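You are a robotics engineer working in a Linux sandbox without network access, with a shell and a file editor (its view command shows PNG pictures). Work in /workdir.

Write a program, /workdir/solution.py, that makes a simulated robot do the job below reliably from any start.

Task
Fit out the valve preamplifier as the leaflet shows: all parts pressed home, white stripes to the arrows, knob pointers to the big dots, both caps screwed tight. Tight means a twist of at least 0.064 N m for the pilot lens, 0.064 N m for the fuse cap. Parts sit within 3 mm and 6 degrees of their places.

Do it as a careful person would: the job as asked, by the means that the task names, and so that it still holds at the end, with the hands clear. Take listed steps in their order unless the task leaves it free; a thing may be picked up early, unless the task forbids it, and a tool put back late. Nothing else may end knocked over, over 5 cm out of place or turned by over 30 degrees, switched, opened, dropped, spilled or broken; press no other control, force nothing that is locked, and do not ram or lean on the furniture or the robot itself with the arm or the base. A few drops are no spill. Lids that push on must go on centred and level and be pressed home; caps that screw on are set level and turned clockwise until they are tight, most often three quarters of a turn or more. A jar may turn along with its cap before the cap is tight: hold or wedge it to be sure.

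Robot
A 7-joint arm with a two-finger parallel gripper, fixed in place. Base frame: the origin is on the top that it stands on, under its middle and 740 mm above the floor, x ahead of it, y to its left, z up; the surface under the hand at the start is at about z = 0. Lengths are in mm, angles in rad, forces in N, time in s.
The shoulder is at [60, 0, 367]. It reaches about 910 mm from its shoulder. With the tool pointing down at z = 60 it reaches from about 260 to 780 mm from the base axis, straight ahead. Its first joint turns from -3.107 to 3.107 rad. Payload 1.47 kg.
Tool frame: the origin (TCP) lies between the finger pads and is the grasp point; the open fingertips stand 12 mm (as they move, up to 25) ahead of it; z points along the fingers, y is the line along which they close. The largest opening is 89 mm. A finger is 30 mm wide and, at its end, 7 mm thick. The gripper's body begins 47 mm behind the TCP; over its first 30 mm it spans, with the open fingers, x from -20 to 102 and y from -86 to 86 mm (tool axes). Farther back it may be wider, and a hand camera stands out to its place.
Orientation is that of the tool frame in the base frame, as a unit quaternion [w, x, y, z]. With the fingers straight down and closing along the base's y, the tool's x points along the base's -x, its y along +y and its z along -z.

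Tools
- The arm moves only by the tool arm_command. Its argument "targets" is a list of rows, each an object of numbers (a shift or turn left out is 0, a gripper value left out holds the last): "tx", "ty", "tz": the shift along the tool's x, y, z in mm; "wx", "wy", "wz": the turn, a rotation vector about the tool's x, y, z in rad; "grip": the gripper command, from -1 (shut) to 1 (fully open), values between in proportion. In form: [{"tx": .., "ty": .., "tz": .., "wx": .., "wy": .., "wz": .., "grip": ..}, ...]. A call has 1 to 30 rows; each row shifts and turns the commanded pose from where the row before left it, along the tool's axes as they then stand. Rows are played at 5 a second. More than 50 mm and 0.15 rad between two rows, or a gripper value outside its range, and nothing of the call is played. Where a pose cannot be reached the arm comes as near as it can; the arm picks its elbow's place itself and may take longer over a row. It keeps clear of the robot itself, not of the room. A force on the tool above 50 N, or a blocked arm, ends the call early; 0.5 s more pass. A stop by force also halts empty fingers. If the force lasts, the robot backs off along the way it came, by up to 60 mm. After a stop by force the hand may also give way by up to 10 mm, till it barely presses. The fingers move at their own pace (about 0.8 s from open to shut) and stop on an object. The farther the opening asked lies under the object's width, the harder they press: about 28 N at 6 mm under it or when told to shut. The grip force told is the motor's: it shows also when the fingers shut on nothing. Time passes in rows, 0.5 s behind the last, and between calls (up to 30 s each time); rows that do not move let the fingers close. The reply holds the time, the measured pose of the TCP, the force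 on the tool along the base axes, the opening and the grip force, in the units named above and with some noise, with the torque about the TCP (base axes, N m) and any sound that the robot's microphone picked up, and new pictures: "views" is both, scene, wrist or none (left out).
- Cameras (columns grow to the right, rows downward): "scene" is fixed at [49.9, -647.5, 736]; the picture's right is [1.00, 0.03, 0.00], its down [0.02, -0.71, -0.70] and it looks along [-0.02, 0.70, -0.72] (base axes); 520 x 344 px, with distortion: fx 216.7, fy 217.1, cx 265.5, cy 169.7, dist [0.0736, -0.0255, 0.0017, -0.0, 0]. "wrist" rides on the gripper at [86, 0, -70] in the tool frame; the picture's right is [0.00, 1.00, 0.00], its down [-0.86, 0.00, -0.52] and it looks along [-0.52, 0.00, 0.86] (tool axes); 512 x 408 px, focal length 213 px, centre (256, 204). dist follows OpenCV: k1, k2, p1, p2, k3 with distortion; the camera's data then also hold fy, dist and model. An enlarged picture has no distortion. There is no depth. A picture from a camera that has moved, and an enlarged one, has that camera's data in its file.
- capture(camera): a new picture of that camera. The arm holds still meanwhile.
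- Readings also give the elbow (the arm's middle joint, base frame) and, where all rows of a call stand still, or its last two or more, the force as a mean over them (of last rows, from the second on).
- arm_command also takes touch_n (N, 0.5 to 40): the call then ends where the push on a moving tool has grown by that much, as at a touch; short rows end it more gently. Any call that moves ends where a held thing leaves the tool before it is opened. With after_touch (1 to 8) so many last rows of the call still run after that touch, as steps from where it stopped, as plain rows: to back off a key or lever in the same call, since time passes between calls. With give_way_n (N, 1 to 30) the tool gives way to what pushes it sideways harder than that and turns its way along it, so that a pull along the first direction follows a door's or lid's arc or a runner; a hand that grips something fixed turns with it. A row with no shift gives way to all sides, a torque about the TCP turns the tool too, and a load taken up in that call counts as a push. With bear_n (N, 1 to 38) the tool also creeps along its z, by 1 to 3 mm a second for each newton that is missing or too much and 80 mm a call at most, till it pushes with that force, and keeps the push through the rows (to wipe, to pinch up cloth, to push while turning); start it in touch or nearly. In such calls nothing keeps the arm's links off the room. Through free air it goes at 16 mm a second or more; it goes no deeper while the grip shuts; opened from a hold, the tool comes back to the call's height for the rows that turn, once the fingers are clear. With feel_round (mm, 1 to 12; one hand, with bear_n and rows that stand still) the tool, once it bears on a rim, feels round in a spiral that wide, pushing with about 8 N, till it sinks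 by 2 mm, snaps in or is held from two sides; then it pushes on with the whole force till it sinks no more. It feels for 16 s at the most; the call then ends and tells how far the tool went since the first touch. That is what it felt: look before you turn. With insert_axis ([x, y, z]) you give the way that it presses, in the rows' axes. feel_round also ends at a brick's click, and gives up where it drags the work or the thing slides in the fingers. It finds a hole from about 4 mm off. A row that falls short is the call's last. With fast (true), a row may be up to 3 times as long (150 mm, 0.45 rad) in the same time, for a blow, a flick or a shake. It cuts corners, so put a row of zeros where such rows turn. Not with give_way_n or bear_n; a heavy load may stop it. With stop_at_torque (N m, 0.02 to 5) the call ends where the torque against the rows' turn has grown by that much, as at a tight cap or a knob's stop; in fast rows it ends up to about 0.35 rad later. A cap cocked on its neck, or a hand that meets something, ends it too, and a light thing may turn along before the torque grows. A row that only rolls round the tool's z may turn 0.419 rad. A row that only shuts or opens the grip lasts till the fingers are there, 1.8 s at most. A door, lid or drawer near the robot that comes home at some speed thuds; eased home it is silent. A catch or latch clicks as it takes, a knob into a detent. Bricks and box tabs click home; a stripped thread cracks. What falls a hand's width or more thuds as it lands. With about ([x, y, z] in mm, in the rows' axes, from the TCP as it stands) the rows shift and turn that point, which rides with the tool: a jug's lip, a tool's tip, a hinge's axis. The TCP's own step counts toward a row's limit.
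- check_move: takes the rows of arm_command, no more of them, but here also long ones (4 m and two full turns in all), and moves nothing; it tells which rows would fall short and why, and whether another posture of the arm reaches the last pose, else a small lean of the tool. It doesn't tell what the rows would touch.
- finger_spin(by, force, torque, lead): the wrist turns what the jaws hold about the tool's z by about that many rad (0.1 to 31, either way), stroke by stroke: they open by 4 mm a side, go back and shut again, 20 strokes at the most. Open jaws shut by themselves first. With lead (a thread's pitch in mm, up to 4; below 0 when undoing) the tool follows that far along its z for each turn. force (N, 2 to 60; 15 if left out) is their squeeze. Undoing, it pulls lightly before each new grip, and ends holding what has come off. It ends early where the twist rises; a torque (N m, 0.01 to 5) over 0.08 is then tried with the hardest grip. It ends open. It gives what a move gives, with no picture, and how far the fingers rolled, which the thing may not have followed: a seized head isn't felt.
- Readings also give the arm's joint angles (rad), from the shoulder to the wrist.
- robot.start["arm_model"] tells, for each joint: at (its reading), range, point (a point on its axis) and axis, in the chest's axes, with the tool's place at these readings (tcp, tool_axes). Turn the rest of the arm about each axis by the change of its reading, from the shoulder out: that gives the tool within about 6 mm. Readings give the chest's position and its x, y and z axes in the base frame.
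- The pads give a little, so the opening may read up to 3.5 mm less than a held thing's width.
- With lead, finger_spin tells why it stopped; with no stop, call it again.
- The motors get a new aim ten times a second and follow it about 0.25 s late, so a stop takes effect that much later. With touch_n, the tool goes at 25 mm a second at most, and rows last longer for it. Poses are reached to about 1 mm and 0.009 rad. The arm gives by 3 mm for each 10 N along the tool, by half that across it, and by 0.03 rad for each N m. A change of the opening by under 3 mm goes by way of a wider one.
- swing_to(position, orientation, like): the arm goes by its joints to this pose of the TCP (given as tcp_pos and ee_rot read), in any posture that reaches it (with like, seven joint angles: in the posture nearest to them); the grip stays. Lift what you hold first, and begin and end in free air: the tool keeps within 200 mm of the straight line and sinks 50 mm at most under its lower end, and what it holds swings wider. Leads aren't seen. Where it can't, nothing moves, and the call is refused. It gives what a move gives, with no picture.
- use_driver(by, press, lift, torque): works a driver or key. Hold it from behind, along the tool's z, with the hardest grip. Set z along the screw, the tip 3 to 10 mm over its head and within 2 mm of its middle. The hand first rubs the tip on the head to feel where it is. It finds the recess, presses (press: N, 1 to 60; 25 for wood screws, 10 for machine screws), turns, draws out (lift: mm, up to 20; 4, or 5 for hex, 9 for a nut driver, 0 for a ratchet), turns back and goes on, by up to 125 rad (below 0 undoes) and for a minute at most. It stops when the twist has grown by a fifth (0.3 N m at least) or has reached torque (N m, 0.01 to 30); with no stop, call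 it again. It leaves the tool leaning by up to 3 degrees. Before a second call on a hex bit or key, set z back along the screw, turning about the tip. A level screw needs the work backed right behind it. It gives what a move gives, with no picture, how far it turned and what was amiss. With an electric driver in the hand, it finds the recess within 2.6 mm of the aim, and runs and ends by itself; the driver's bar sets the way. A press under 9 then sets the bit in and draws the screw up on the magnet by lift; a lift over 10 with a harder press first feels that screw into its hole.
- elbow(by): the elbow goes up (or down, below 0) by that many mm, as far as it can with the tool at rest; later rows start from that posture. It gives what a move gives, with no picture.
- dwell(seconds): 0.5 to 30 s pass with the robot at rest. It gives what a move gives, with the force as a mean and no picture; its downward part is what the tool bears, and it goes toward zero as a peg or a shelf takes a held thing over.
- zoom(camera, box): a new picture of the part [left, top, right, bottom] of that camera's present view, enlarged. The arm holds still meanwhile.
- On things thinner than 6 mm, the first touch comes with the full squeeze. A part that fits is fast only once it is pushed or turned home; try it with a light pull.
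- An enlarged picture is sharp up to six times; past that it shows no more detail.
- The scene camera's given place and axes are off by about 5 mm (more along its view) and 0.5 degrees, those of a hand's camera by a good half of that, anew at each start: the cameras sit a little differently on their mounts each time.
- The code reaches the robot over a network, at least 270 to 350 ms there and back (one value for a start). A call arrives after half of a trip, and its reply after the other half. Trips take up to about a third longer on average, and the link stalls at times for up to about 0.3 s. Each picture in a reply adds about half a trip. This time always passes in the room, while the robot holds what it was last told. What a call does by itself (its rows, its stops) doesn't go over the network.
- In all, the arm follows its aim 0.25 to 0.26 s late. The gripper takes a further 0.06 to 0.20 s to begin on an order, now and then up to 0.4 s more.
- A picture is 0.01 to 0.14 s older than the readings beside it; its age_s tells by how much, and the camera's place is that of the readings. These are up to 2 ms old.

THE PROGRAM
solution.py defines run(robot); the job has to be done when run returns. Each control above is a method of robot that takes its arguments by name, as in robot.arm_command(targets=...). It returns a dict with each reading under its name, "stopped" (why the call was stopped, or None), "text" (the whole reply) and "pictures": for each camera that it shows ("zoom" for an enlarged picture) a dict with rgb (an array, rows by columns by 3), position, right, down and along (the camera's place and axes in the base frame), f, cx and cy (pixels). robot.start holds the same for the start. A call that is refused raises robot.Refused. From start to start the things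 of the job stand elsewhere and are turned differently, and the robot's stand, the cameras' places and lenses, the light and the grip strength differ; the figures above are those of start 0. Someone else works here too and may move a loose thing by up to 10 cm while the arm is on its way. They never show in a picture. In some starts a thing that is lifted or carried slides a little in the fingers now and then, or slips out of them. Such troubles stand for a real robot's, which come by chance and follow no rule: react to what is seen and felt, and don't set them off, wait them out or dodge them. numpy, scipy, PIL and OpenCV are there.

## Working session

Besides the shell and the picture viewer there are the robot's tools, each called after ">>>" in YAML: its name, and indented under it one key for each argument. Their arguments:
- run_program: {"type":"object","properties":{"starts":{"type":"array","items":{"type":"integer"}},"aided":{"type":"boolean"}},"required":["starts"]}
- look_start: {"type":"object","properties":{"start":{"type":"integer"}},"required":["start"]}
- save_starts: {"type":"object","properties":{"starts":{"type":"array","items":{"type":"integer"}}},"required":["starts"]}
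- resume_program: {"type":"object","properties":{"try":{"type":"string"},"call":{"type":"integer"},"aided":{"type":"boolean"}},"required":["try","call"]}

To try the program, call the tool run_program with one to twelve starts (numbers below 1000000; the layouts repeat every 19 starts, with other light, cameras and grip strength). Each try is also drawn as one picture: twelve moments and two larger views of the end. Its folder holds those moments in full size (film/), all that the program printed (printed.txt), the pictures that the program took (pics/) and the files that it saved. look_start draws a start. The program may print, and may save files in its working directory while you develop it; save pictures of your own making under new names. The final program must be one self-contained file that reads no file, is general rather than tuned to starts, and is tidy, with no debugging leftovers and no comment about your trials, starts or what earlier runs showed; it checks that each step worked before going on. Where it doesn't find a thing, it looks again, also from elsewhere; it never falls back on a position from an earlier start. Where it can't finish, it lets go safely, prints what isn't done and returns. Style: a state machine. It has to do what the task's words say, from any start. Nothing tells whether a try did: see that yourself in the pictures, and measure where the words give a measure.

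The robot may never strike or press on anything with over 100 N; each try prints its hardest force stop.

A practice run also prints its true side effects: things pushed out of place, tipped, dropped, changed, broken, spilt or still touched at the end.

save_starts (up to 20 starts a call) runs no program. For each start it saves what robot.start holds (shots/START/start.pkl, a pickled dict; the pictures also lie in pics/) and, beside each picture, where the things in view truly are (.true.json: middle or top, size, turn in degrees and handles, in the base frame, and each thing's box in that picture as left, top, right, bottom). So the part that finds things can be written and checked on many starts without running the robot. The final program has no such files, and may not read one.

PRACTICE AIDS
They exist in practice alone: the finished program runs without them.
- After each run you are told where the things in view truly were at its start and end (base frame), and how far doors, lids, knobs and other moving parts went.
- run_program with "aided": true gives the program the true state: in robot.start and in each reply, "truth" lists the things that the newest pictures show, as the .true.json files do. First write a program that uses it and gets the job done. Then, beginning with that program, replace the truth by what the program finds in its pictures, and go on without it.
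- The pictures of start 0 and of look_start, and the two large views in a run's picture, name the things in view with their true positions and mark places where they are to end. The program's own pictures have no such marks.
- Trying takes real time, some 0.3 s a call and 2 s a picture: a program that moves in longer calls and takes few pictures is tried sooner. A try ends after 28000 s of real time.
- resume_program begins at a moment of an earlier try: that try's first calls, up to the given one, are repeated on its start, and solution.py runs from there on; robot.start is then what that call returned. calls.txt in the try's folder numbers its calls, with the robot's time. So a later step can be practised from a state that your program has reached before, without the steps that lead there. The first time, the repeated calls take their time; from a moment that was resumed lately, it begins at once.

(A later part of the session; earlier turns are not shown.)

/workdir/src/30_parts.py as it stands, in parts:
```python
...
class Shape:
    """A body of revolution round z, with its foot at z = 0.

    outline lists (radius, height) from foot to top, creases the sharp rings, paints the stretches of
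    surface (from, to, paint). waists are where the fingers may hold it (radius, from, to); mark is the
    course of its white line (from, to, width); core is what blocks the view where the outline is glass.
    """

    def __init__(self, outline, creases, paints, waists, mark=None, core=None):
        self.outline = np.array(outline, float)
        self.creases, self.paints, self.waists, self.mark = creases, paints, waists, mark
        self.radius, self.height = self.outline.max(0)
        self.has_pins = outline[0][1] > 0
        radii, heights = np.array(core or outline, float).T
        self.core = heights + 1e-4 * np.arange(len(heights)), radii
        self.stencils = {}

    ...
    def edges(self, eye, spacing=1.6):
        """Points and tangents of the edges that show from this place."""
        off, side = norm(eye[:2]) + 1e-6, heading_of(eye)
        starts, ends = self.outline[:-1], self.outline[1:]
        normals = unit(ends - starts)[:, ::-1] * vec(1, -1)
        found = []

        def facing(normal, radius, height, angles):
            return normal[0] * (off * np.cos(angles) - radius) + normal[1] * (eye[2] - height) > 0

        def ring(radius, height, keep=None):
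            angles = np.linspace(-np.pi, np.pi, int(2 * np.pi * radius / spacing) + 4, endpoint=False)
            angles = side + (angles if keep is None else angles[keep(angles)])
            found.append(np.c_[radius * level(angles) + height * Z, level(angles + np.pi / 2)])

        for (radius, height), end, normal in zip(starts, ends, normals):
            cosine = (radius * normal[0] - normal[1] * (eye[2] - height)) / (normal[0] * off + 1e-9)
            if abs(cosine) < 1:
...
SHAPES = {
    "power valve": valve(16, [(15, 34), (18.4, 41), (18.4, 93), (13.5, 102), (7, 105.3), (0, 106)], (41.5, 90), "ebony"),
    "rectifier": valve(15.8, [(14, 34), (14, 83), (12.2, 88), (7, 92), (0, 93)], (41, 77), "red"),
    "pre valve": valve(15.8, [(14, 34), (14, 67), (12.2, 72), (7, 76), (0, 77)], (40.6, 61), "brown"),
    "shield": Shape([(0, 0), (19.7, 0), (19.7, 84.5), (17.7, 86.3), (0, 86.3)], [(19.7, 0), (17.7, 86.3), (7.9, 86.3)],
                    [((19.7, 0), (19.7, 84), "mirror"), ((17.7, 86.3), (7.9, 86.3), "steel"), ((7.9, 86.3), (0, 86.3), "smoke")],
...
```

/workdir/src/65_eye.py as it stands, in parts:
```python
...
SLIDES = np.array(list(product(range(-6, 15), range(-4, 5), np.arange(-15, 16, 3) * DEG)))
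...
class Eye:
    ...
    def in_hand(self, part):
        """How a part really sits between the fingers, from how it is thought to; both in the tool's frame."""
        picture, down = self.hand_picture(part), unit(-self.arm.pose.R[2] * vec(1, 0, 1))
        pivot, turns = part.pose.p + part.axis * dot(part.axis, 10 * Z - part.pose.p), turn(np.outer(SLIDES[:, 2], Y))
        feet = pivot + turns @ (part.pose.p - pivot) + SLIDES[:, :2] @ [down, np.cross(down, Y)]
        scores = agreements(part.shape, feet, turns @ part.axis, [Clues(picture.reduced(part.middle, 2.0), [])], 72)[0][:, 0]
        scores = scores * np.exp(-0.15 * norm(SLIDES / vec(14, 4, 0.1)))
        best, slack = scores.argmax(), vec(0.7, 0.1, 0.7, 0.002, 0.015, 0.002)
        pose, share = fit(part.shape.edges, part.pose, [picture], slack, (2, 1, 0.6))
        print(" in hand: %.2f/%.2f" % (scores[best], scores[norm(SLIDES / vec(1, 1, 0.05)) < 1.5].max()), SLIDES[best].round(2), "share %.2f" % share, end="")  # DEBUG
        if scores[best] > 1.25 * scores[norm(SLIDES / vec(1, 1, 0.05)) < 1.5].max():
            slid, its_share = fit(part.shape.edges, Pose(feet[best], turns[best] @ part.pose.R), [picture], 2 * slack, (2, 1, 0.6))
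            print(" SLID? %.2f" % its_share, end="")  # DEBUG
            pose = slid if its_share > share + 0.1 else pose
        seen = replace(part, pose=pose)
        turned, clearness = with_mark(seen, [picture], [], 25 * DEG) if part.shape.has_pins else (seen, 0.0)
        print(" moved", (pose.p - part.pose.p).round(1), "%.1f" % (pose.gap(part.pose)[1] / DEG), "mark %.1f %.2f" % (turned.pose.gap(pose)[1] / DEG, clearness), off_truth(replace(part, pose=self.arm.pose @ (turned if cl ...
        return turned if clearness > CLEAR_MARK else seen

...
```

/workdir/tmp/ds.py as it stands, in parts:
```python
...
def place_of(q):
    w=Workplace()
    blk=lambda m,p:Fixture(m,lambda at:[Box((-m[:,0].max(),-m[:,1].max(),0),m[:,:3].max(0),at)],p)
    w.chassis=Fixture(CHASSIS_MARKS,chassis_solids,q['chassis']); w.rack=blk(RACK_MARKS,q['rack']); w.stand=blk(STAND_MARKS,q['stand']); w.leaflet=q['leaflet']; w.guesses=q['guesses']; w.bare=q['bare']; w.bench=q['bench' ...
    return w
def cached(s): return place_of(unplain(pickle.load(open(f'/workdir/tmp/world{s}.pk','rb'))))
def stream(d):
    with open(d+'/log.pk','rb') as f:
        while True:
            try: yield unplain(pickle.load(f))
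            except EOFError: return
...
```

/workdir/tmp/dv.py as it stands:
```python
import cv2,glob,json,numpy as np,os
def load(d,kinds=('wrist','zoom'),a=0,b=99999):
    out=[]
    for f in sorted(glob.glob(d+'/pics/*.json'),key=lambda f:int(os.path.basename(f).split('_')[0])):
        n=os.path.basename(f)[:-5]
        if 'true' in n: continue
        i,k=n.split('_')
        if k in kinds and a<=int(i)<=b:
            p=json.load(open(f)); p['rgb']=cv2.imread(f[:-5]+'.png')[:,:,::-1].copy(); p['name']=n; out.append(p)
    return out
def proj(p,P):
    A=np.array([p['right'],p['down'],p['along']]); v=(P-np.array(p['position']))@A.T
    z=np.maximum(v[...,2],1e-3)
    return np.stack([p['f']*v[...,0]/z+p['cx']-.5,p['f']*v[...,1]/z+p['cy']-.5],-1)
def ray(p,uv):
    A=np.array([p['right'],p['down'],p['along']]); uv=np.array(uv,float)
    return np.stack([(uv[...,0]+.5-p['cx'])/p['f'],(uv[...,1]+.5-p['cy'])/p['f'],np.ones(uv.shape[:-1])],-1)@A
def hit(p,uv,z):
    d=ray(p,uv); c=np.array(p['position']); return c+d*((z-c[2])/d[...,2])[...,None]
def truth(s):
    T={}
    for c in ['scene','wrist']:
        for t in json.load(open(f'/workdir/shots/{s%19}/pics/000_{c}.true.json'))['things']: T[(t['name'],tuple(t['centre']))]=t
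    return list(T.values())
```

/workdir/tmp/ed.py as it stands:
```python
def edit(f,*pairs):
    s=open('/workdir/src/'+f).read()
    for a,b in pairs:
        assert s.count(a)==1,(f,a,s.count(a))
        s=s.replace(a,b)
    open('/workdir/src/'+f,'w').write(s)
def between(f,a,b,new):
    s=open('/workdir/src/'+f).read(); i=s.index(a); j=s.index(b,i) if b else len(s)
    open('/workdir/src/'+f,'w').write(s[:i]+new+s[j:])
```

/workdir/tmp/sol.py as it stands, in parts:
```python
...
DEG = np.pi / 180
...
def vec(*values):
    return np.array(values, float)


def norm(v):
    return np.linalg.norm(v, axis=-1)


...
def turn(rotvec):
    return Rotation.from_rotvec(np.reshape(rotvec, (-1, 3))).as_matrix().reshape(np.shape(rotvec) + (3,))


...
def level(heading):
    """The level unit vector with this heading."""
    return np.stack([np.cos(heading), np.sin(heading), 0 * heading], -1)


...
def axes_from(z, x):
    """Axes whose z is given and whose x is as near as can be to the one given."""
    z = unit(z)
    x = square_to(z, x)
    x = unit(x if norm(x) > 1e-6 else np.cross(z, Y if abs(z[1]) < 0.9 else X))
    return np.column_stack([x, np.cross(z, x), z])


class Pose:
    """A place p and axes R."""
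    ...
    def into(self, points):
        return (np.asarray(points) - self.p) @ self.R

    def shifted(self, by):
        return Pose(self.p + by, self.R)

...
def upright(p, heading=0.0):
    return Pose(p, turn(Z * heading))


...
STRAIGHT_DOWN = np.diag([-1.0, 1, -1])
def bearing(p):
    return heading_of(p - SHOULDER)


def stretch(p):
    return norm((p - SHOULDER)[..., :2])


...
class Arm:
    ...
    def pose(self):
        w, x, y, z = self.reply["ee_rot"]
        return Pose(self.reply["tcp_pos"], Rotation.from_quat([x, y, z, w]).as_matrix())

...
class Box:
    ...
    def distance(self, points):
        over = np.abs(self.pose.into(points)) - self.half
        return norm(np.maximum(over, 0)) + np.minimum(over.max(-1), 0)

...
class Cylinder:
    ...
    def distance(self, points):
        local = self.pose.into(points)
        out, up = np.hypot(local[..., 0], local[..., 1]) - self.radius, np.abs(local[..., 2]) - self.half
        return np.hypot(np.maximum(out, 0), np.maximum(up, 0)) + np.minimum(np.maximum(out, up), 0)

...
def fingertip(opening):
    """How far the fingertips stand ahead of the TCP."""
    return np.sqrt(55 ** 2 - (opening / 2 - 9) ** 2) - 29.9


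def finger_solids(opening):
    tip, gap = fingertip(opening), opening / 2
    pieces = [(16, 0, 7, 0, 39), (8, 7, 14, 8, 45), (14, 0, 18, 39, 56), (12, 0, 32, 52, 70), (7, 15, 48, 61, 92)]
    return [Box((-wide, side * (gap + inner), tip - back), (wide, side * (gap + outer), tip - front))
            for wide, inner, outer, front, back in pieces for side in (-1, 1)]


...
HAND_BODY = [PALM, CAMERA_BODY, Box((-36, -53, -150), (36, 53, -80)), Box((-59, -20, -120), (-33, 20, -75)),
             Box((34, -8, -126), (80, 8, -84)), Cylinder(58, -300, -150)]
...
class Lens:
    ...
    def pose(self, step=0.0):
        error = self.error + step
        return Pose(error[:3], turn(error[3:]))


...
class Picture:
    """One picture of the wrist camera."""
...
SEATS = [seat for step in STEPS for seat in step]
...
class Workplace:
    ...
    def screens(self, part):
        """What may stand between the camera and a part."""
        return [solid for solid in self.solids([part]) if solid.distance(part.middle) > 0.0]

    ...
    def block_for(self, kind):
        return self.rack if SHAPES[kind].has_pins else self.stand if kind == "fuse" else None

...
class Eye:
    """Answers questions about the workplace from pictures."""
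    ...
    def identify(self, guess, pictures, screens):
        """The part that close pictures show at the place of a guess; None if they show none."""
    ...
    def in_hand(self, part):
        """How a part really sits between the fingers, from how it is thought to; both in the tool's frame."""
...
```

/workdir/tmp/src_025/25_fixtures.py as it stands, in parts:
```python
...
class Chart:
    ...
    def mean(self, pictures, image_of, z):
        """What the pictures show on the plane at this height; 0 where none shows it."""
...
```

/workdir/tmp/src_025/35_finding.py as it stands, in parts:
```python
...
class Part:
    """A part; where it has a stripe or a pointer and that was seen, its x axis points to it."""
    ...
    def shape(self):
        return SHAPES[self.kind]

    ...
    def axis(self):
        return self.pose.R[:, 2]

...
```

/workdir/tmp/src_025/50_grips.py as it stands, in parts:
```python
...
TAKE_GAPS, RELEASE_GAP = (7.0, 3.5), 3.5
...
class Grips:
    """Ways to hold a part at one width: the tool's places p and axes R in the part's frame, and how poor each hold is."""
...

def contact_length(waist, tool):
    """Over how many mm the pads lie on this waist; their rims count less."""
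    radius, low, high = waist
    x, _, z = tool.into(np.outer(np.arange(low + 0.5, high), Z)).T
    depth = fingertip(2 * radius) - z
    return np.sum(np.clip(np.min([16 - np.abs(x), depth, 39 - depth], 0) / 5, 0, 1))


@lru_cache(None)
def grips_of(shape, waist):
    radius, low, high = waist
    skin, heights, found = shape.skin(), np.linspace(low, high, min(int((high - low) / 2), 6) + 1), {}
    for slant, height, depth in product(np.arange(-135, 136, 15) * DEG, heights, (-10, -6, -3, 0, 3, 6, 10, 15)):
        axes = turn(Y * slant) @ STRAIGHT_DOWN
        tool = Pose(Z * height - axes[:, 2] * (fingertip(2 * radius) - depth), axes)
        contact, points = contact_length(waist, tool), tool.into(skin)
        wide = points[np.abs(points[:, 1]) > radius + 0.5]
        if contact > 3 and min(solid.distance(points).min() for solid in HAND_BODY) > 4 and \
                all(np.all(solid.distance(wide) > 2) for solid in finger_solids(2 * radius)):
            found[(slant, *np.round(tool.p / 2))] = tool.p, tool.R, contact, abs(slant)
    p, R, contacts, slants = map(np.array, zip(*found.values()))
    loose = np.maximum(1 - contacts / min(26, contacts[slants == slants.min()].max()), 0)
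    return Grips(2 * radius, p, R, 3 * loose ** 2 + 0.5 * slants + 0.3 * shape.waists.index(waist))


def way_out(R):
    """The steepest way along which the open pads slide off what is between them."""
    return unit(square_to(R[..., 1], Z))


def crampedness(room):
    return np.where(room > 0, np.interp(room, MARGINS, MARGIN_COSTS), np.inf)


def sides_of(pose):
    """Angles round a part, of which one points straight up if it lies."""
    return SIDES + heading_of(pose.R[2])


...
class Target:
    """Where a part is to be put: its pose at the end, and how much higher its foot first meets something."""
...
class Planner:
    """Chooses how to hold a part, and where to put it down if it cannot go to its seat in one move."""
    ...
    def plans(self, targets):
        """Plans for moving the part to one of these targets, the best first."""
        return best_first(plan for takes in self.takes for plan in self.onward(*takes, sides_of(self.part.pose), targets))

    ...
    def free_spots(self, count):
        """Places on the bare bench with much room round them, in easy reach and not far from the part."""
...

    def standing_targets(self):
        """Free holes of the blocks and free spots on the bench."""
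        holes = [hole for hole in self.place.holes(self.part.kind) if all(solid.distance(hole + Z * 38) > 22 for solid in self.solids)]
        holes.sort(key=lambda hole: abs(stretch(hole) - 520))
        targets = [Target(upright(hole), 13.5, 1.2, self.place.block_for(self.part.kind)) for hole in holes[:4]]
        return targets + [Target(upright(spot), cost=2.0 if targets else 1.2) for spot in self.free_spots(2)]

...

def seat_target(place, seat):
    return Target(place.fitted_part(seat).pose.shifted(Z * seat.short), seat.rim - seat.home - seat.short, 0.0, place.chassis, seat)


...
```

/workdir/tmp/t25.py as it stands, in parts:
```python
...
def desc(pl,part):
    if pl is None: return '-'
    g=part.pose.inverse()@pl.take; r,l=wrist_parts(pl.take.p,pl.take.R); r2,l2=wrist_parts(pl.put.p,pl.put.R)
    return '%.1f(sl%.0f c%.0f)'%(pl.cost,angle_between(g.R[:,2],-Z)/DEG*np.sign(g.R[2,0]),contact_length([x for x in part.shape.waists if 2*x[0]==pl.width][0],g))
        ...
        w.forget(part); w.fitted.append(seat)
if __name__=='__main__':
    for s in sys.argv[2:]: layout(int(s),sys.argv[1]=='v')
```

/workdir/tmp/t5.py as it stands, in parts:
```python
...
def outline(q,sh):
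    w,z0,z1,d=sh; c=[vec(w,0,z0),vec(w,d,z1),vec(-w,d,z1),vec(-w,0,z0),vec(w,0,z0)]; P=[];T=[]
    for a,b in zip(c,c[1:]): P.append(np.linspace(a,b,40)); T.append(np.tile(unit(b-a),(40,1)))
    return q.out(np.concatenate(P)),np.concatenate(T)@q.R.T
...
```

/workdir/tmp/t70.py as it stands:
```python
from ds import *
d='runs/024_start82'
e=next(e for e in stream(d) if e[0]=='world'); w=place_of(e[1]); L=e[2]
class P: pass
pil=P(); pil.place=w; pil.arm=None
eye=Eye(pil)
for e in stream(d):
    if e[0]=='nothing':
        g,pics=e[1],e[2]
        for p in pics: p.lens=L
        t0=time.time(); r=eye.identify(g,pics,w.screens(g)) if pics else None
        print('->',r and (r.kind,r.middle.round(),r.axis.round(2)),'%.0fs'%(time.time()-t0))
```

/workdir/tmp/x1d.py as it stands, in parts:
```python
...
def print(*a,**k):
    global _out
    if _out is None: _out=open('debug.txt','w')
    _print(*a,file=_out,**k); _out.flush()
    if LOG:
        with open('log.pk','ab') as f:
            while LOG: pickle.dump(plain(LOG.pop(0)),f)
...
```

```bash
cd /workdir; export OMP_NUM_THREADS=1 OPENBLAS_NUM_THREADS=1; grep -h "identify fuse \[" runs/02[14]_*/debug.txt | cut -c1-150 | head -20; timeout 500 python3 tmp/t70.py 2>&1 | cut -c1-220 | head -24
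```

```text
 identify fuse [  61. -196.   16.] 0.23: [('fuse', '0.26', '0.79'), ('fuse', '0.19', '0.79')]
 identify fuse [167.  62.  16.] 0.28: [('fuse', '0.22', '0.83'), ('fuse', '0.16', '0.84')]
 identify fuse [198. 115.  16.] 0.26: [('fuse', '0.27', '0.73'), ('fuse', '0.20', '0.73')]
 identify fuse [203. 104.  16.] 0.29: [('fuse', '0.27', '0.88'), ('fuse', '0.18', '0.88')]
 identify fuse [186. 191.  16.] 0.25: [('fuse', '0.25', '0.81'), ('fuse', '0.19', '0.81')]
 identify fuse [259.  93.  16.] 0.19: [('fuse', '0.20', '0.88'), ('fuse', '0.17', '0.88')]
 identify power valve [531. 223. 159.] 0.10: [('fuse', '0.21', '0.39'), ('fuse', '0.13', '0.34'), ('fuse', '0.13', '0.28')]
-> None 3s
 identify power valve [530. 195. 159.] 0.09: [('fuse', '0.23', '0.30'), ('fuse', '0.21', '0.41'), ('fuse', '0.20', '0.41'), ('power valve', '0.16', '0.25'), ('black knob', '0.17', '0.29')]
-> None 2s
 identify power valve [534. 163. 159.] 0.09: [('fuse', '0.18', '0.43'), ('fuse', '0.16', '0.41'), ('fuse', '0.16', '0.27'), ('shield', '0.19', '0.21')]
-> None 1s
 identify power valve [332. 814.  15.] 0.08: [('fuse', '0.16', '0.46'), ('shield', '0.15', '0.27')]
-> None 1s
 identify power valve [202. 516.  60.] 0.03: []
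-> None 1s
 identify power valve [314. 348. 129.] 0.19: [('fuse', '0.22', '0.51'), ('power valve', '0.11', '0.23'), ('power valve', '0.11', '0.24'), ('shield', '0.16', '0.25'), ('power valve', '0.10', '0.18')]
-> None 2s
 identify power valve [525. 469. 159.] 0.11: [('fuse', '0.17', '0.40'), ('fuse', '0.12', '0.24'), ('fuse', '0.12', '0.22')]
-> None 2s
 identify power valve [316. 349. 129.] 0.19: [('fuse', '0.23', '0.58'), ('power valve', '0.12', '0.18'), ('power valve', '0.12', '0.23'), ('power valve', '0.11', '0.21'), ('shield', '0.16', '0.30')]
-> None 2s
```

```bash
cd /workdir; export OMP_NUM_THREADS=1 OPENBLAS_NUM_THREADS=1; cat > tmp/t71.py <<'E'
from ds import *
d='runs/024_start82'
e=next(e for e in stream(d) if e[0]=='world'); w=place_of(e[1]); L=e[2]
class P: pass
pil=P(); pil.place=w; pil.arm=None
eye=Eye(pil)
g=[p for p in w.guesses if norm(p.middle-vec(370,734,19))<40]; print([(p.kind,p.middle,p.axis,p.merit) for p in g])
g=max(g,key=lambda p:p.merit)
for a,b in ((325,328),):
    pics=[Picture(p,L,88.8) for p in load(d,('zoom',),a,b)]
    r=eye.identify(g,pics,w.screens(g)); print(len(pics),r and (r.kind,r.middle,r.axis))
# in hand
class A: pass
for d in ('runs/024_start72','runs/024_start74','runs/021_start65'):
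  L=next(e for e in stream(d) if e[0]=='world')[2]
  last=None
  for e in stream(d):
    if e[0]=='hand':
        part,pic,tool=e[1:4]; pic.lens=L
        if last is not None and last.kind==part.kind and norm(last.pose.p-part.pose.p)<1e-6:
            eye.arm=A(); eye.arm.pose=tool; eye.hand_picture=lambda p:pic
            import sol; sol.off_truth=lambda p:''
            print(d[5:],part.kind,end=''); eye.in_hand(part)
        last=part
E
timeout 550 python3 tmp/t71.py 2>&1 | cut -c1-200 | tail -64
```

```text
024_start72 pre valve in hand: 0.57/0.57 [ 0.    0.   -0.05] share 0.52 moved [0.1 0.  0.1] 0.2 mark 0.7 0.70 
024_start72 pre valve in hand: 0.70/0.70 [0. 0. 0.] share 0.54 moved [-0.1  0.  -0. ] 0.0 mark 0.0 0.00 
024_start72 shield in hand: 0.71/0.28 [10. -1.  0.] share 0.31 SLID? 0.54 moved [4.1 0.  9.3] 1.0 mark 0.0 0.00 
024_start72 shield in hand: 0.74/0.74 [0. 0. 0.] share 0.67 moved [ 0.   0.  -0.2] 0.3 mark 0.0 0.00 
024_start72 shield in hand: 0.55/0.55 [0. 0. 0.] share 0.47 moved [0.1 0.  0.2] 0.1 mark 0.0 0.00 
024_start72 shield in hand: 0.72/0.61 [2. 0. 0.] share 0.50 moved [-0.  -0.   0.1] 0.0 mark 0.0 0.00 
024_start72 input transformer in hand: 0.61/0.59 [0. 2. 0.] share 0.53 moved [-0.3  0.  -0.4] 0.1 mark 0.0 0.67 
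024_start72 output transformer in hand: 0.70/0.70 [1. 0. 0.] share 0.36 moved [ 0.2 -0.   0.3] 0.4 mark 0.0 0.00 
024_start72 output transformer in hand: 0.62/0.62 [-1.  0.  0.] share 0.81 moved [-0.5 -0.  -0.2] 0.3 mark 0.0 0.00 
024_start72 output transformer in hand: 0.82/0.82 [0. 0. 0.] share 0.50 moved [0.1 0.  0.2] 0.1 mark 0.0 0.00 
024_start72 black knob in hand: 0.79/0.79 [-1.  0.  0.] share 0.64 moved [-0.1  0.  -0.1] 0.0 mark 0.0 0.00 
024_start74 power valve in hand: 0.47/0.46 [ 0.    3.   -0.05] share 0.57 moved [-0.1  0.   0.3] 0.6 mark 3.8 0.73 
024_start74 power valve in hand: 0.62/0.62 [ 0.    0.   -0.05] share 0.50 moved [ 0.1 -0.  -0. ] 0.1 mark 0.0 0.00 
024_start74 pre valve in hand: 0.67/0.67 [0. 0. 0.] share 0.51 moved [-0.  0. -0.] 0.1 mark 0.0 0.00 
024_start74 power valve in hand: 0.67/0.67 [-2.  0.  0.] share 0.52 moved [-0.1  0.  -0.1] 0.2 mark 0.8 0.42 
024_start74 power valve in hand: 0.76/0.76 [10. -3.  0.] share 0.87 moved [-0.   0.   0.1] 0.2 mark 0.0 0.00 
024_start74 rectifier in hand: 0.65/0.65 [1. 0. 0.] share 0.56 moved [-0. -0.  0.] 0.2 mark 0.0 0.00 
024_start74 rectifier in hand: 0.67/0.67 [-1.  0.  0.] share 0.78 moved [-0.2  0.  -0.1] 0.1 mark 0.0 0.00 
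024_start74 power valve in hand: 0.63/0.63 [0. 0. 0.] share 0.70 moved [-0.1 -0.  -0. ] 0.1 mark 0.0 0.00 
024_start74 pre valve in hand: 0.58/0.46 [3.   0.   0.05] share 0.15 SLID? 0.39 moved [-0.1 -0.   6. ] 3.2 mark 0.0 0.00 
024_start74 pre valve in hand: 0.80/0.74 [3. 0. 0.] share 0.80 moved [-0.1  0.  -0.2] 0.2 mark 0.0 0.00 
024_start74 pre valve in hand: 0.63/0.63 [0. 0. 0.] share 0.52 moved [ 0. -0.  0.] 0.1 mark 0.5 0.67 
024_start74 pre valve in hand: 0.62/0.61 [-2.  0.  0.] share 0.55 moved [-0.1  0.  -0.1] 0.2 mark 0.0 0.00 
024_start74 pre valve in hand: 0.61/0.61 [-1.    0.   -0.05] share 0.55 moved [-0.  0. -0.] 0.0 mark 0.0 0.00 
024_start74 pre valve in hand: 0.53/0.53 [0. 1. 0.] share 0.52 moved [-0.1  0.  -0.1] 0.1 mark 0.0 0.00 
024_start74 pre valve in hand: 0.65/0.64 [-2.  0.  0.] share 0.53 moved [-0.3 -0.  -0.2] 0.3 mark 0.0 0.00 
024_start74 pre valve in hand: 0.65/0.65 [-1.  1.  0.] share 0.42 moved [-0.2  0.  -0.2] 0.3 mark 0.0 0.00 
024_start74 pre valve in hand: 0.67/0.67 [0. 0. 0.] share 0.66 moved [-0.2 -0.  -0.1] 0.0 mark 0.0 0.00 
024_start74 shield in hand: 0.76/0.76 [0. 1. 0.] share 0.88 moved [-0.4  0.  -0.2] 0.1 mark 0.0 0.00 
024_start74 shield in hand: 0.75/0.75 [-1.  1.  0.] share 0.43 moved [-0.2  0.  -0.3] 0.3 mark 0.0 0.00 
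024_start74 shield in hand: 0.68/0.68 [0. 1. 0.] share 0.59 moved [-0.2  0.   0.1] 0.3 mark 0.0 0.00 
024_start74 input transformer in hand: 0.72/0.72 [ 1.    0.   -0.05] share 0.55 moved [0.1 0.  0.1] 0.3 mark 0.0 0.00 
024_start74 output transformer in hand: 0.80/0.80 [1. 2. 0.] share 0.63 moved [-0.1  0.  -0.1] 0.1 mark 0.0 0.00 
024_start74 black knob in hand: 0.51/0.14 [7. 0. 0.] share 0.22 SLID? 0.70 moved [-0.2  0.   7. ] 0.1 mark 0.0 0.00 
024_start74 red knob in hand: 0.74/0.74 [1. 0. 0.] share 0.69 moved [-0.  0. -0.] 0.0 mark 0.0 0.00 
024_start74 red knob in hand: 0.75/0.75 [1. 0. 0.] share 0.70 moved [ 0.2 -0.   0.3] 0.1 mark 0.0 0.00 
024_start74 black knob in hand: 0.78/0.78 [-1.  1.  0.] share 0.67 moved [-0.3  0.  -0.5] 0.1 mark 0.0 0.00 
024_start74 bulb in hand: 0.48/0.48 [-1.  0.  0.] share 0.31 moved [-0.1  0.  -0.1] 0.0 mark 0.0 0.00 
024_start74 fuse in hand: 0.52/0.52 [-1.  0.  0.] share 0.47 moved [-0. -0. -0.] 0.0 mark 0.0 0.00 
024_start74 lens in hand: 0.81/0.78 [-2.  0.  0.] share 0.28 moved [-0.3 -0.  -0.3] 0.2 mark 0.0 0.00 
024_start74 lens in hand: 0.70/0.63 [-3.  0.  0.] share 0.23 moved [-0.1 -0.  -0.1] 0.0 mark 0.0 0.00 
021_start65 power valve in hand: 0.73/0.66 [-3.  0.  0.] share 0.33 moved [-0.  0.  0.] 0.2 mark 0.0 0.00 
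021_start65 power valve in hand: 0.75/0.73 [-2.    1.    0.05] share 0.50 moved [-0.2  0.  -0.1] 0.5 mark 0.0 0.00 
021_start65 power valve in hand: 0.43/0.42 [-2.  0.  0.] share 0.24 moved [-0.3  0.  -0.3] 0.2 mark 3.0 0.77 
021_start65 power valve in hand: 0.67/0.67 [-2. -1.  0.] share 0.50 moved [-0.4 -0.  -0.2] 0.3 mark 1.7 0.67 
021_start65 rectifier in hand: 0.70/0.70 [0. 0. 0.] share 0.57 moved [-0.1  0.  -0.2] 0.1 mark 0.0 0.00 
021_start65 rectifier in hand: 0.65/0.49 [ 5.   -1.    0.05] share 0.32 SLID? 0.55 moved [ 4.8 -0.   4.7] 3.0 mark 0.0 0.00 
021_start65 pre valve in hand: 0.61/0.61 [0. 1. 0.] share 0.51 moved [-0.2 -0.  -0.1] 0.2 mark 0.0 0.00 
021_start65 pre valve in hand: 0.69/0.69 [0. 0. 0.] share 0.50 moved [ 0.1 -0.   0.1] 0.2 mark 8.6 0.29 
021_start65 pre valve in hand: 0.58/0.45 [ 2.   -2.    0.05] share 0.35 SLID? 0.42 moved [ 0.1 -0.   0.1] 0.1 mark 1.6 0.21 
021_start65 pre valve in hand: 0.63/0.50 [-4.  0.  0.] share 0.21 SLID? 0.65 moved [-0.2 -0.  -4.5] 0.0 mark 5.5 0.38 
021_start65 pre valve in hand: 0.54/0.30 [ 6. -1.  0.] share 0.32 SLID? 0.43 moved [4.4 0.  4.7] 0.4 mark 4.7 0.46 
021_start65 pre valve in hand: 0.55/0.29 [ 6. -2.  0.] share 0.33 SLID? 0.41 moved [-0.  0.  0.] 0.0 mark 0.0 0.00 
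021_start65 shield in hand: 0.70/0.63 [ 0.  -2.   0.1] share 0.26 moved [ 0.1 -0.   0.2] 0.0 mark 0.0 0.00 
021_start65 shield in hand: 0.61/0.57 [ 2. -1.  0.] share 0.27 moved [ 0.1 -0.   0.1] 0.1 mark 0.0 0.00 
021_start65 shield in hand: 0.75/0.75 [0. 0. 0.] share 0.82 moved [0. 0. 0.] 0.4 mark 0.0 0.00 
021_start65 input transformer in hand: 0.73/0.73 [1. 0. 0.] share 0.59 moved [0.  0.  0.2] 0.1 mark 0.0 0.00 
021_start65 output transformer in hand: 0.68/0.67 [0. 2. 0.] share 0.48 moved [-0.3  0.  -0.5] 0.4 mark 0.0 0.00 
021_start65 black knob in hand: 0.81/0.27 [ 4. -3.  0.] share 0.43 SLID? 0.68 moved [ 3.7 -0.   2.5] 0.1 mark 0.0 0.00 
021_start65 red knob in hand: 0.83/0.83 [ 1. -1.  0.] share 0.31 moved [ 0.6 -0.   0.4] 0.2 mark 0.0 0.00 
021_start65 red knob in hand: 0.77/0.31 [ 4. -1.  0.] share 0.29 SLID? 0.78 moved [2.  0.  3.1] 0.3 mark 0.0 0.00 
021_start65 red knob in hand: 0.70/0.32 [ 3. -2.  0.] share 0.21 SLID? 0.84 moved [ 1.9 -0.   2.6] 0.1 mark 0.0 0.00 
021_start65 black knob in hand: 0.85/0.85 [-1.  1.  0.] share 0.41 moved [-0.2 -0.  -0.1] 0.0 mark 0.0 0.00 
021_start65 bulb in hand: 0.61/0.47 [ 3. -1.  0.] share 0.41 SLID? 0.55 moved [1.6 0.  2.5] 0.1 mark 0.0 0.00 
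```

```bash
cd /workdir; export OMP_NUM_THREADS=1 OPENBLAS_NUM_THREADS=1; timeout 550 python3 tmp/t71.py 2>&1 | cut -c1-260 | head -4; sed -n 1,201p src/20_vision.py | grep -n "def \|^class \|^[A-Z_]* *=" ; sed -n '/^PAINTS/,/^def likeness/p' src/20_vision.py
```

```text
[('power valve', array([365.67, 725.01,  19.15]), array([ 0.5 ,  0.86, -0.06]), 0.20513387), ('power valve', array([370.92, 728.01,  18.4 ]), array([-0.56, -0.83,  0.04]), 0.14886636), ('rectifier', array([365.67, 721.26,  15.8 ]), array([ 0.58,  0.81, -0.05])
 identify power valve [366. 725.  19.] 0.21: [('power valve', '0.21', '0.61'), ('power valve', '0.19', '0.45'), ('power valve', '0.13', '0.29'), ('power valve', '0.12', '0.31')]
2 ('power valve', array([369.45, 733.51,  19.89]), array([0.58, 0.81, 0.11]))
024_start72 power valve in hand: 0.58/0.58 [0. 0. 0.] share 0.49 moved [-0.2  0.  -0. ] 0.2 mark 0.1 0.52 
6:PAINTS = {
16:MIRRORS = ("mirror", "glass")
19:class Lens:
22:    def __init__(self):
26:    def pose(self, step=0.0):
31:def pick(image, pixels):
40:def blurred(image, sigma):
44:class Picture:
47:    def __init__(self, data, lens, opening):
57:    def reduced(self, point, scale):
65:    def camera(self):
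69:    def matrix(self):
73:    def flatten(self, local):
76:    def project(self, points):
79:    def normals(self, points, tangents):
85:    def scale(self, points):
89:    def inside(self, pixels, margin=1.0):
92:    def free(self):
103:    def tones(self, blur=0.8):
107:    def edges(self, spread):
118:    def tints(self):
128:def likeness(tints, paint):
133:def strangeness(tints):
140:def nearest_edges(tones, pixels, normals, reach):
157:def fit(edges_of, pose, pictures, slack, reaches, screens=(), mount_too=False):
PAINTS = {
    "black": ((0.08, -0.04, -1.3), (0.14, 0.15, 0.75)), "smoke": ((0.09, 0.08, -0.2), (0.08, 0.09, 0.7)),
    "gloss": ((0.12, 0.06, -0.1), (0.11, 0.12, 1.0)), "steel": ((0.02, 0.16, 0.7), (0.12, 0.12, 0.6)),
    "red": ((1.15, -0.15, -0.7), (0.45, 0.22, 1.0)), "pink": ((0.6, 0.06, 0.2), (0.55, 0.16, 0.8)),
    "brown": ((0.47, -0.29, -0.65), (0.16, 0.17, 0.6)), "brass": ((0.16, -0.68, -0.9), (0.12, 0.27, 0.7)),
    "green": ((-0.52, -0.33, -0.3), (0.24, 0.2, 1.0)), "blue": ((-0.27, 0.55, -0.2), (0.22, 0.2, 1.0)),
    "cream": ((0.04, 0.04, 0.6), (0.13, 0.16, 0.5)), "mirror": ((0.05, -0.08, -0.4), (0.2, 0.2, 0.9)),
    "ebony": ((0.14, -0.06, -1.0), (0.18, 0.2, 0.9)), "wood": ((0.25, -0.3, 0.6), (0.2, 0.22, 0.6)),
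    "glass": ((0.2, -0.15, -0.1), (0.3, 0.3, 1.0)),
}
MIRRORS = ("mirror", "glass")


class Lens:
    """How the wrist camera really sits on its mount, and the tint that it gives the bench."""

    def __init__(self):
        self.error = np.zeros(6)
        self.bench_tint = vec(-0.05, -0.25)

    def pose(self, step=0.0):
        error = self.error + step
        return Pose(error[:3], turn(error[3:]))


def pick(image, pixels):
    """The image's values at these pixel places."""
    flat = np.clip(pixels.reshape(-1, 2), -9, 30000).astype(np.float32)
    count = len(flat)
    flat = np.concatenate([flat, np.zeros((1024 - count % 1024, 2), np.float32)]).reshape(-1, 1024, 2)
    values = cv2.remap(image, flat, None, cv2.INTER_LINEAR, borderMode=cv2.BORDER_REPLICATE)
    return values.reshape((-1,) + image.shape[2:])[:count].reshape(pixels.shape[:-1] + image.shape[2:])


def blurred(image, sigma):
    return cv2.GaussianBlur(image, (0, 0), sigma)


class Picture:
    """One picture of the wrist camera."""

    def __init__(self, data, lens, opening):
        self.rgb = np.ascontiguousarray(data["rgb"])
        self.lens = lens
        axes = np.column_stack([data["right"], data["down"], data["along"]])
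        self.told = Pose(data["position"], Rotation.from_matrix(axes).as_matrix())
        self.f = float(data["f"])
        self.middle = vec(data["cx"], data["cy"]) - 0.5
        self.size = vec(*self.rgb.shape[1::-1])
        self.opening = opening

    def reduced(self, point, scale):
        """A copy with at most so many pixels to the mm at this point."""
        share, copied = min(scale / self.scale(point), 1.0), copy(self)
        copied.rgb = cv2.resize(self.rgb, None, fx=share, fy=share, interpolation=cv2.INTER_AREA)
        copied.f, copied.middle, copied.size = self.f * share, (self.middle + 0.5) * share - 0.5, vec(*copied.rgb.shape[1::-1])
        return copied

    @property
    def camera(self):
        return self.told @ self.lens.pose()

    @property
    def matrix(self):
        """Takes a way from the camera to its pixel, in homogeneous form."""
        return np.array([[self.f, 0, self.middle[0]], [0, self.f, self.middle[1]], [0, 0, 1]]) @ self.camera.R.T

    def flatten(self, local):
        return self.f * local[..., :2] / np.maximum(local[..., 2:], 1e-3) + self.middle

    def project(self, points):
        return self.flatten(self.camera.into(points))

    def normals(self, points, tangents):
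        """Where these edge points show, and the edges' normals in the picture."""
        pixels = self.project(points)
        along = unit(self.project(points + 0.05 * tangents) - pixels)
        return pixels, along[..., ::-1] * vec(1, -1)

    def scale(self, points):
        """Pixels to the mm at these points."""
        return self.f / np.maximum(self.camera.into(points)[..., 2], 1.0)

    def inside(self, pixels, margin=1.0):
        return np.all((pixels >= margin) & (pixels <= self.size - 1 - margin), -1)

    def free(self):
        """1 where the hand leaves the view free, 0 where it does not and along the border."""
        mask = np.zeros(self.rgb.shape[:2], np.float32)
        mask[2:-2, 2:-2] = 1
        camera = Pose(LENS_PLACE, LENS_AXES) @ self.lens.pose()
        for solid in finger_solids(self.opening) + [PALM]:
            corners = camera.into(solid.skin(999))
            corners = np.clip(self.flatten(corners[corners[:, 2] > 5]), -9999, 9999)
            cv2.fillConvexPoly(mask, cv2.convexHull(np.round(corners).astype(np.int32)), 0)
        return mask

    def tones(self, blur=0.8):
        """The picture on a scale on which a step counts alike in light and in shade."""
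        return blurred(np.log(self.rgb.astype(np.float32) + 12), blur)

    def edges(self, spread):
        """Sharp edges as vectors of twice their normal's angle, spread over so many pixels."""
        tones = self.tones()
        tones -= blurred(tones, 4)
        dx, dy = (cv2.Sobel(tones, cv2.CV_32F, *order, scale=1 / 8) for order in ((1, 0), (0, 1)))
        thin = cv2.Canny((1000 * dx).astype(np.int16), (1000 * dy).astype(np.int16), 8, 14, L2gradient=True) > 0
        xx, xy, yy = (cv2.transform(product, np.ones((1, 3))) for product in (dx * dx, dx * dy, dy * dy))
        weight = thin * self.free() / (xx + yy + 0.04 ** 2)
        field = blurred(cv2.merge([(xx - yy) * weight, 2 * xy * weight]), spread) * np.float32(2.5 * spread)
        return field / np.maximum(np.hypot(field[..., :1], field[..., 1:]), 1)

    def tints(self):
        """Red and blue against green, counted from the bench's tint, and brightness against the surroundings."""
        red, green, blue = cv2.split(blurred(np.log(self.rgb.astype(np.float32) + 4), 0.7))
        light = (red + green + blue) / 3
        around = cv2.medianBlur(cv2.resize(40 * light, (64, 51), interpolation=cv2.INTER_AREA).astype(np.uint8), 21)
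        around = cv2.resize(around.astype(np.float32) / 40, light.shape[::-1])
        bench_red, bench_blue = self.lens.bench_tint.astype(np.float32)
        return cv2.merge([red - green - bench_red, blue - green - bench_blue, light - around])


def likeness(tints, paint):
```

```bash
cd /workdir; cp -r src tmp/src_026; cd tmp; cat > ed_a.py <<'E'
from ed import *
between('../src/50_grips.py','def contact_length','def way_out','''def contact_length(waist, tool):
    """Over how many mm the pads lie on this waist; their rims count less."""
    radius, low, high = waist
    x, _, z = tool.into(np.outer(np.arange(low + 0.5, high), Z)).T
    depth = fingertip(2 * radius) - z
    return np.sum(np.clip(np.min([16 - np.abs(x), depth, 39 - depth], 0) / min(radius, 5), 0, 1))


def fingertip_places(shape, waist, axes):
    """Where the middle of the fingertips may be: near the waist or, as a small part lies low, with one corner just off the ground."""
    radius, low, high = waist
    heights = np.linspace(low, high, min(int((high - low) / 2), 6) + 1)
    places = [Z * height + axes[:, 2] * depth for height, depth in product(heights, (-10, -6, -3, 0, 3, 6, 10, 15))]
    ahead = np.sign(axes[0].round(2))
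    corner = X * ahead[2] * (radius - 1.8 + shape.sink) - axes[:, 0] * 16 * ahead[0] * ahead[2]
    return places + [corner + Z * height for height in np.arange(low - 8, high + 9, 2) if ahead[2] and shape.height < 40]


@lru_cache(None)
def grips_of(shape, waist):
    radius, skin, found = waist[0], shape.skin(), {}
    for slant in np.arange(-165, 181, 15) * DEG:
        axes = turn(Y * slant) @ STRAIGHT_DOWN
        for place in fingertip_places(shape, waist, axes):
            tool = Pose(place - axes[:, 2] * fingertip(2 * radius), axes)
            contact, points = contact_length(waist, tool), tool.into(skin)
            wide = points[np.abs(points[:, 1]) > radius + 0.5]
            if contact > min(0.5 * radius, 3) and min(solid.distance(points).min() for solid in HAND_BODY) > 4 and \\
                    all(np.all(solid.distance(wide) > 2) for solid in finger_solids(2 * radius)):
                found[(slant, *np.round(tool.p / 2))] = tool.p, tool.R, contact, abs(slant)
    p, R, contacts, slants = map(np.array, zip(*found.values()))
    loose = np.maximum(1 - contacts / min(26, contacts[slants == slants.min()].max()), 0)
    return Grips(2 * radius, p, R, 3 * loose ** 2 + 0.5 * slants + 0.3 * shape.waists.index(waist))


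''')
edit('../src/30_parts.py',('''    course of its white line (from, to, width); core is what blocks the view where the outline is glass.
''','''    course of its white line (from, to, width); core is what blocks the view where the outline is glass.
    A thin one can be taken lying only if the fingers sink to the ground, by so many mm more than they otherwise may.
'''),('''        self.has_pins = outline[0][1] > 0
''','''        self.has_pins, self.sink = outline[0][1] > 0, 1.8 * (self.radius < 6)
'''))
edit('../src/50_grips.py',('''        found = []
        for waist in self.part.shape.waists:
            grips = grips_of(self.part.shape, waist)
            costs = np.array([self.costs(grips, self.part.pose, sides_of(self.part.pose), gap) + 0.4 * k for k, gap in enumerate(TAKE_GAPS)])
''','''        found, pose = [], self.part.pose.shifted(Z * self.part.sink)
        for waist in self.part.shape.waists:
            grips = grips_of(self.part.shape, waist)
            costs = np.array([self.costs(grips, pose, sides_of(pose), gap) + 0.4 * k for k, gap in enumerate(TAKE_GAPS)])
'''))
between('../src/50_grips.py','    def standing_targets','def seat_target','''    def bench_targets(self, tilt, cost, drop=0.0):
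        """Ways to let go of the part over the bench: its axis so far from the upright, its lowest point so high."""
        found, skin = [], self.part.shape.skin()
        for spot in self.free_spots(2):
            for side in bearing(spot) + vec(-90, -60, 60, 90)[:4 if tilt % np.pi else 1] * DEG:
                axes = axes_from(np.cos(tilt) * Z + np.sin(tilt) * level(side), Z)
                points = skin @ axes.T
                found.append(Target(Pose(spot - np.r_[points.mean(0)[:2], points[:, 2].min() - drop], axes), cost=cost))
        return found

    def standing_targets(self):
        """Free holes of the blocks and free spots on the bench. A squat part rights itself from a small tilt."""
        part = self.part
        holes = [hole for hole in self.place.holes(part.kind) if all(solid.distance(hole + Z * 38) > 22 for solid in self.solids)]
        holes.sort(key=lambda hole: abs(stretch(hole) - 520))
        targets = [Target(upright(hole), 13.5, 1.2, self.place.block_for(part.kind)) for hole in holes[:4]]
        if not part.stands and part.shape.height < 3 * part.shape.radius:
            targets += self.bench_targets(20 * DEG, 1.8, 2.0)
        return targets + (self.bench_targets(0.0, 2.0 if holes else 1.2) if part.kind != "fuse" else [])

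    def lying_targets(self):
        """Ways to lay the part on the bench from which it can be stood up well; one on its head may also stay so for now."""
        targets = self.bench_targets(np.pi / 2, 2.4, self.part.shape.sink)
        if self.part.axis[2] < -0.8:
            targets += self.bench_targets(115 * DEG, 2.8, 2.0) + self.bench_targets(np.pi, 5.0)
        return targets


''')
edit('../src/35_finding.py',('''    @property
    def solid(self):''','''    @property
    def sink(self):
        return 0.0 if self.stands else self.shape.sink

    @property
    def solid(self):'''))
edit('../src/65_eye.py',('''        if scores[best] > 1.25 * scores[norm(SLIDES / vec(1, 1, 0.05)) < 1.5].max():
''','''        gain = scores[best] / (scores[norm(SLIDES / vec(1, 1, 0.05)) < 1.5].max() + 0.001)
        if gain > 1.2:
'''),('pose = slid if its_share > share + 0.1 else pose','pose = slid if its_share > share * max(1.55 / gain, 1.0) else pose'))
E
python3 ed_a.py; cd ..; sh tmp/build.sh; cat tmp/ed.py; grep -n "STAND_HOLES\|STAND_MARKS" src/25_fixtures.py
cat > tmp/t72.py <<'E'
from t25 import *
def rest(kind,mode,mid,h):
    sh=SHAPES[kind]; tilt={'ly':101.6 if 'knob' in kind else 87 if kind=='bulb' else 90,'inv':180,'up':0}[mode]*DEG
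    A=axes_from(np.cos(tilt)*Z+np.sin(tilt)*level(h),Z); pts=sh.skin()@A.T
    return Part(kind,Pose(mid-np.r_[pts.mean(0)[:2],pts[:,2].min()],A),1.0,True,True,True)
if __name__=='__main__':
  w=cached(int(sys.argv[1]))
  for kind in sys.argv[2:]:
    seat=[s for s in SEATS if s.kind==kind][0]; w.fitted=SEATS[:SEATS.index(seat)]
    w.guesses=[g for g in cached(int(sys.argv[1])).guesses if g.kind!=kind]
    spot=Planner(w,Part(kind,Pose(w.chassis.pose.p))).free_spots(1)[0]
    for mode,h in [('ly',a) for a in (0,45,90,135,180,270)]+[('inv',0)]*(kind not in('bulb','fuse')):
        t0=time.time(); part=rest(kind,mode,spot,bearing(spot)+h*DEG); P=Planner(w,part); f=lambda T:(P.plans(T)+[None])[0]
        d=f([seat_target(w,seat)]); S=P.standing_targets(); s0=f([t for t in S if t.cost!=1.8]); s1=f([t for t in S if t.cost==1.8]); ly=f(P.lying_targets())
        print(kind,mode,h,'r%.0f'%stretch(spot),'seat',desc(d,part),'stand',desc(s0,part),'tilt',desc(s1,part),'lie',desc(ly,part),ly and ly.target.cost,'%.0fs'%(time.time()-t0))
E
export OMP_NUM_THREADS=1 OPENBLAS_NUM_THREADS=1; (python3 tmp/t72.py 22 "black knob" bulb fuse > tmp/o1.txt 2>&1 &  python3 tmp/t72.py 22 lens "fuse cap" > tmp/o2.txt 2>&1; wait); cat tmp/o1.txt tmp/o2.txt
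```

```text
def edit(f,*pairs):
    s=open('/workdir/src/'+f).read()
    for a,b in pairs:
        assert s.count(a)==1,(f,a,s.count(a))
        s=s.replace(a,b)
    open('/workdir/src/'+f,'w').write(s)
def between(f,a,b,new):
    s=open('/workdir/src/'+f).read(); i=s.index(a); j=s.index(b,i) if b else len(s)
    open('/workdir/src/'+f,'w').write(s[:i]+new+s[j:])
37:STAND_HOLES = [(26, 0, 0), (-26, 0, 0)]
38:STAND_MARKS = rectangle(50, 18, STAND_TOP, 3.0)
black knob ly 0 r579 seat - stand - tilt 4.2(sl90 c8) lie 3.4(sl105 c11) 2.4 8s
black knob ly 45 r579 seat - stand - tilt 4.2(sl90 c8) lie 3.4(sl75 c6) 2.4 6s
black knob ly 90 r579 seat - stand - tilt 4.2(sl90 c8) lie 3.4(sl75 c6) 2.4 6s
black knob ly 135 r579 seat - stand - tilt 4.2(sl90 c8) lie 3.4(sl-105 c11) 2.4 7s
black knob ly 180 r579 seat - stand - tilt - lie 3.4(sl-105 c11) 2.4 4s
black knob ly 270 r579 seat - stand - tilt 4.2(sl90 c8) lie 3.4(sl75 c6) 2.4 7s
black knob inv 0 r579 seat - stand - tilt - lie 4.4(sl-135 c6) 2.4 7s
bulb ly 0 r504 seat - stand - tilt - lie 3.2(sl90 c6) 2.4 3s
bulb ly 45 r504 seat - stand - tilt - lie 3.2(sl90 c6) 2.4 2s
bulb ly 90 r504 seat - stand 3.1(sl-30 c4) tilt - lie 3.2(sl-90 c6) 2.4 2s
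bulb ly 135 r504 seat - stand 2.8(sl-30 c4) tilt - lie 3.2(sl-90 c6) 2.4 2s
bulb ly 180 r504 seat - stand 3.0(sl-30 c4) tilt - lie 3.2(sl-90 c6) 2.4 1s
bulb ly 270 r504 seat - stand - tilt - lie 3.2(sl90 c6) 2.4 2s
fuse ly 0 r504 seat - stand - tilt - lie 3.6(sl90 c18) 2.4 4s
fuse ly 45 r504 seat 3.9(sl45 c2) stand - tilt - lie 3.6(sl90 c18) 2.4 3s
fuse ly 90 r504 seat 3.8(sl-30 c2) stand 5.2(sl-30 c2) tilt - lie 3.6(sl90 c18) 2.4 3s
fuse ly 135 r504 seat 3.6(sl-30 c2) stand 5.0(sl-30 c3) tilt - lie 3.6(sl-90 c18) 2.4 2s
fuse ly 180 r504 seat 3.7(sl-30 c2) stand 5.1(sl-30 c2) tilt - lie 3.6(sl-90 c18) 2.4 2s
fuse ly 270 r504 seat 4.0(sl-45 c2) stand - tilt - lie 3.6(sl90 c18) 2.4 2s
lens ly 0 r504 seat - stand 4.1(sl60 c7) tilt 2.9(sl60 c15) lie 3.1(sl75 c22) 2.4 7s
lens ly 45 r504 seat - stand - tilt 2.9(sl45 c14) lie 3.1(sl75 c22) 2.4 4s
lens ly 90 r504 seat - stand - tilt 2.9(sl45 c14) lie 3.1(sl75 c22) 2.4 4s
lens ly 135 r504 seat - stand - tilt 3.0(sl-60 c15) lie 3.1(sl75 c22) 2.4 5s
lens ly 180 r504 seat - stand - tilt 3.3(sl-60 c15) lie 3.2(sl-90 c22) 2.4 5s
lens ly 270 r504 seat - stand - tilt 3.0(sl-60 c15) lie 3.1(sl75 c22) 2.4 4s
lens inv 0 r504 seat - stand - tilt - lie 4.3(sl-150 c19) 2.8 11s
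fuse cap ly 0 r504 seat - stand 4.5(sl60 c5) tilt 3.1(sl60 c13) lie 3.1(sl75 c20) 2.4 6s
fuse cap ly 45 r504 seat - stand - tilt 3.0(sl45 c12) lie 3.1(sl75 c20) 2.4 4s
fuse cap ly 90 r504 seat - stand - tilt 3.0(sl45 c12) lie 3.1(sl75 c20) 2.4 4s
fuse cap ly 135 r504 seat - stand - tilt 3.2(sl-60 c13) lie 3.1(sl75 c20) 2.4 4s
fuse cap ly 180 r504 seat - stand - tilt 3.4(sl-45 c12) lie 3.2(sl-90 c21) 2.4 3s
fuse cap ly 270 r504 seat - stand - tilt 3.1(sl-60 c13) lie 3.1(sl75 c20) 2.4 4s
fuse cap inv 0 r504 seat - stand - tilt - lie 4.8(sl-150 c12) 2.8 7s
```

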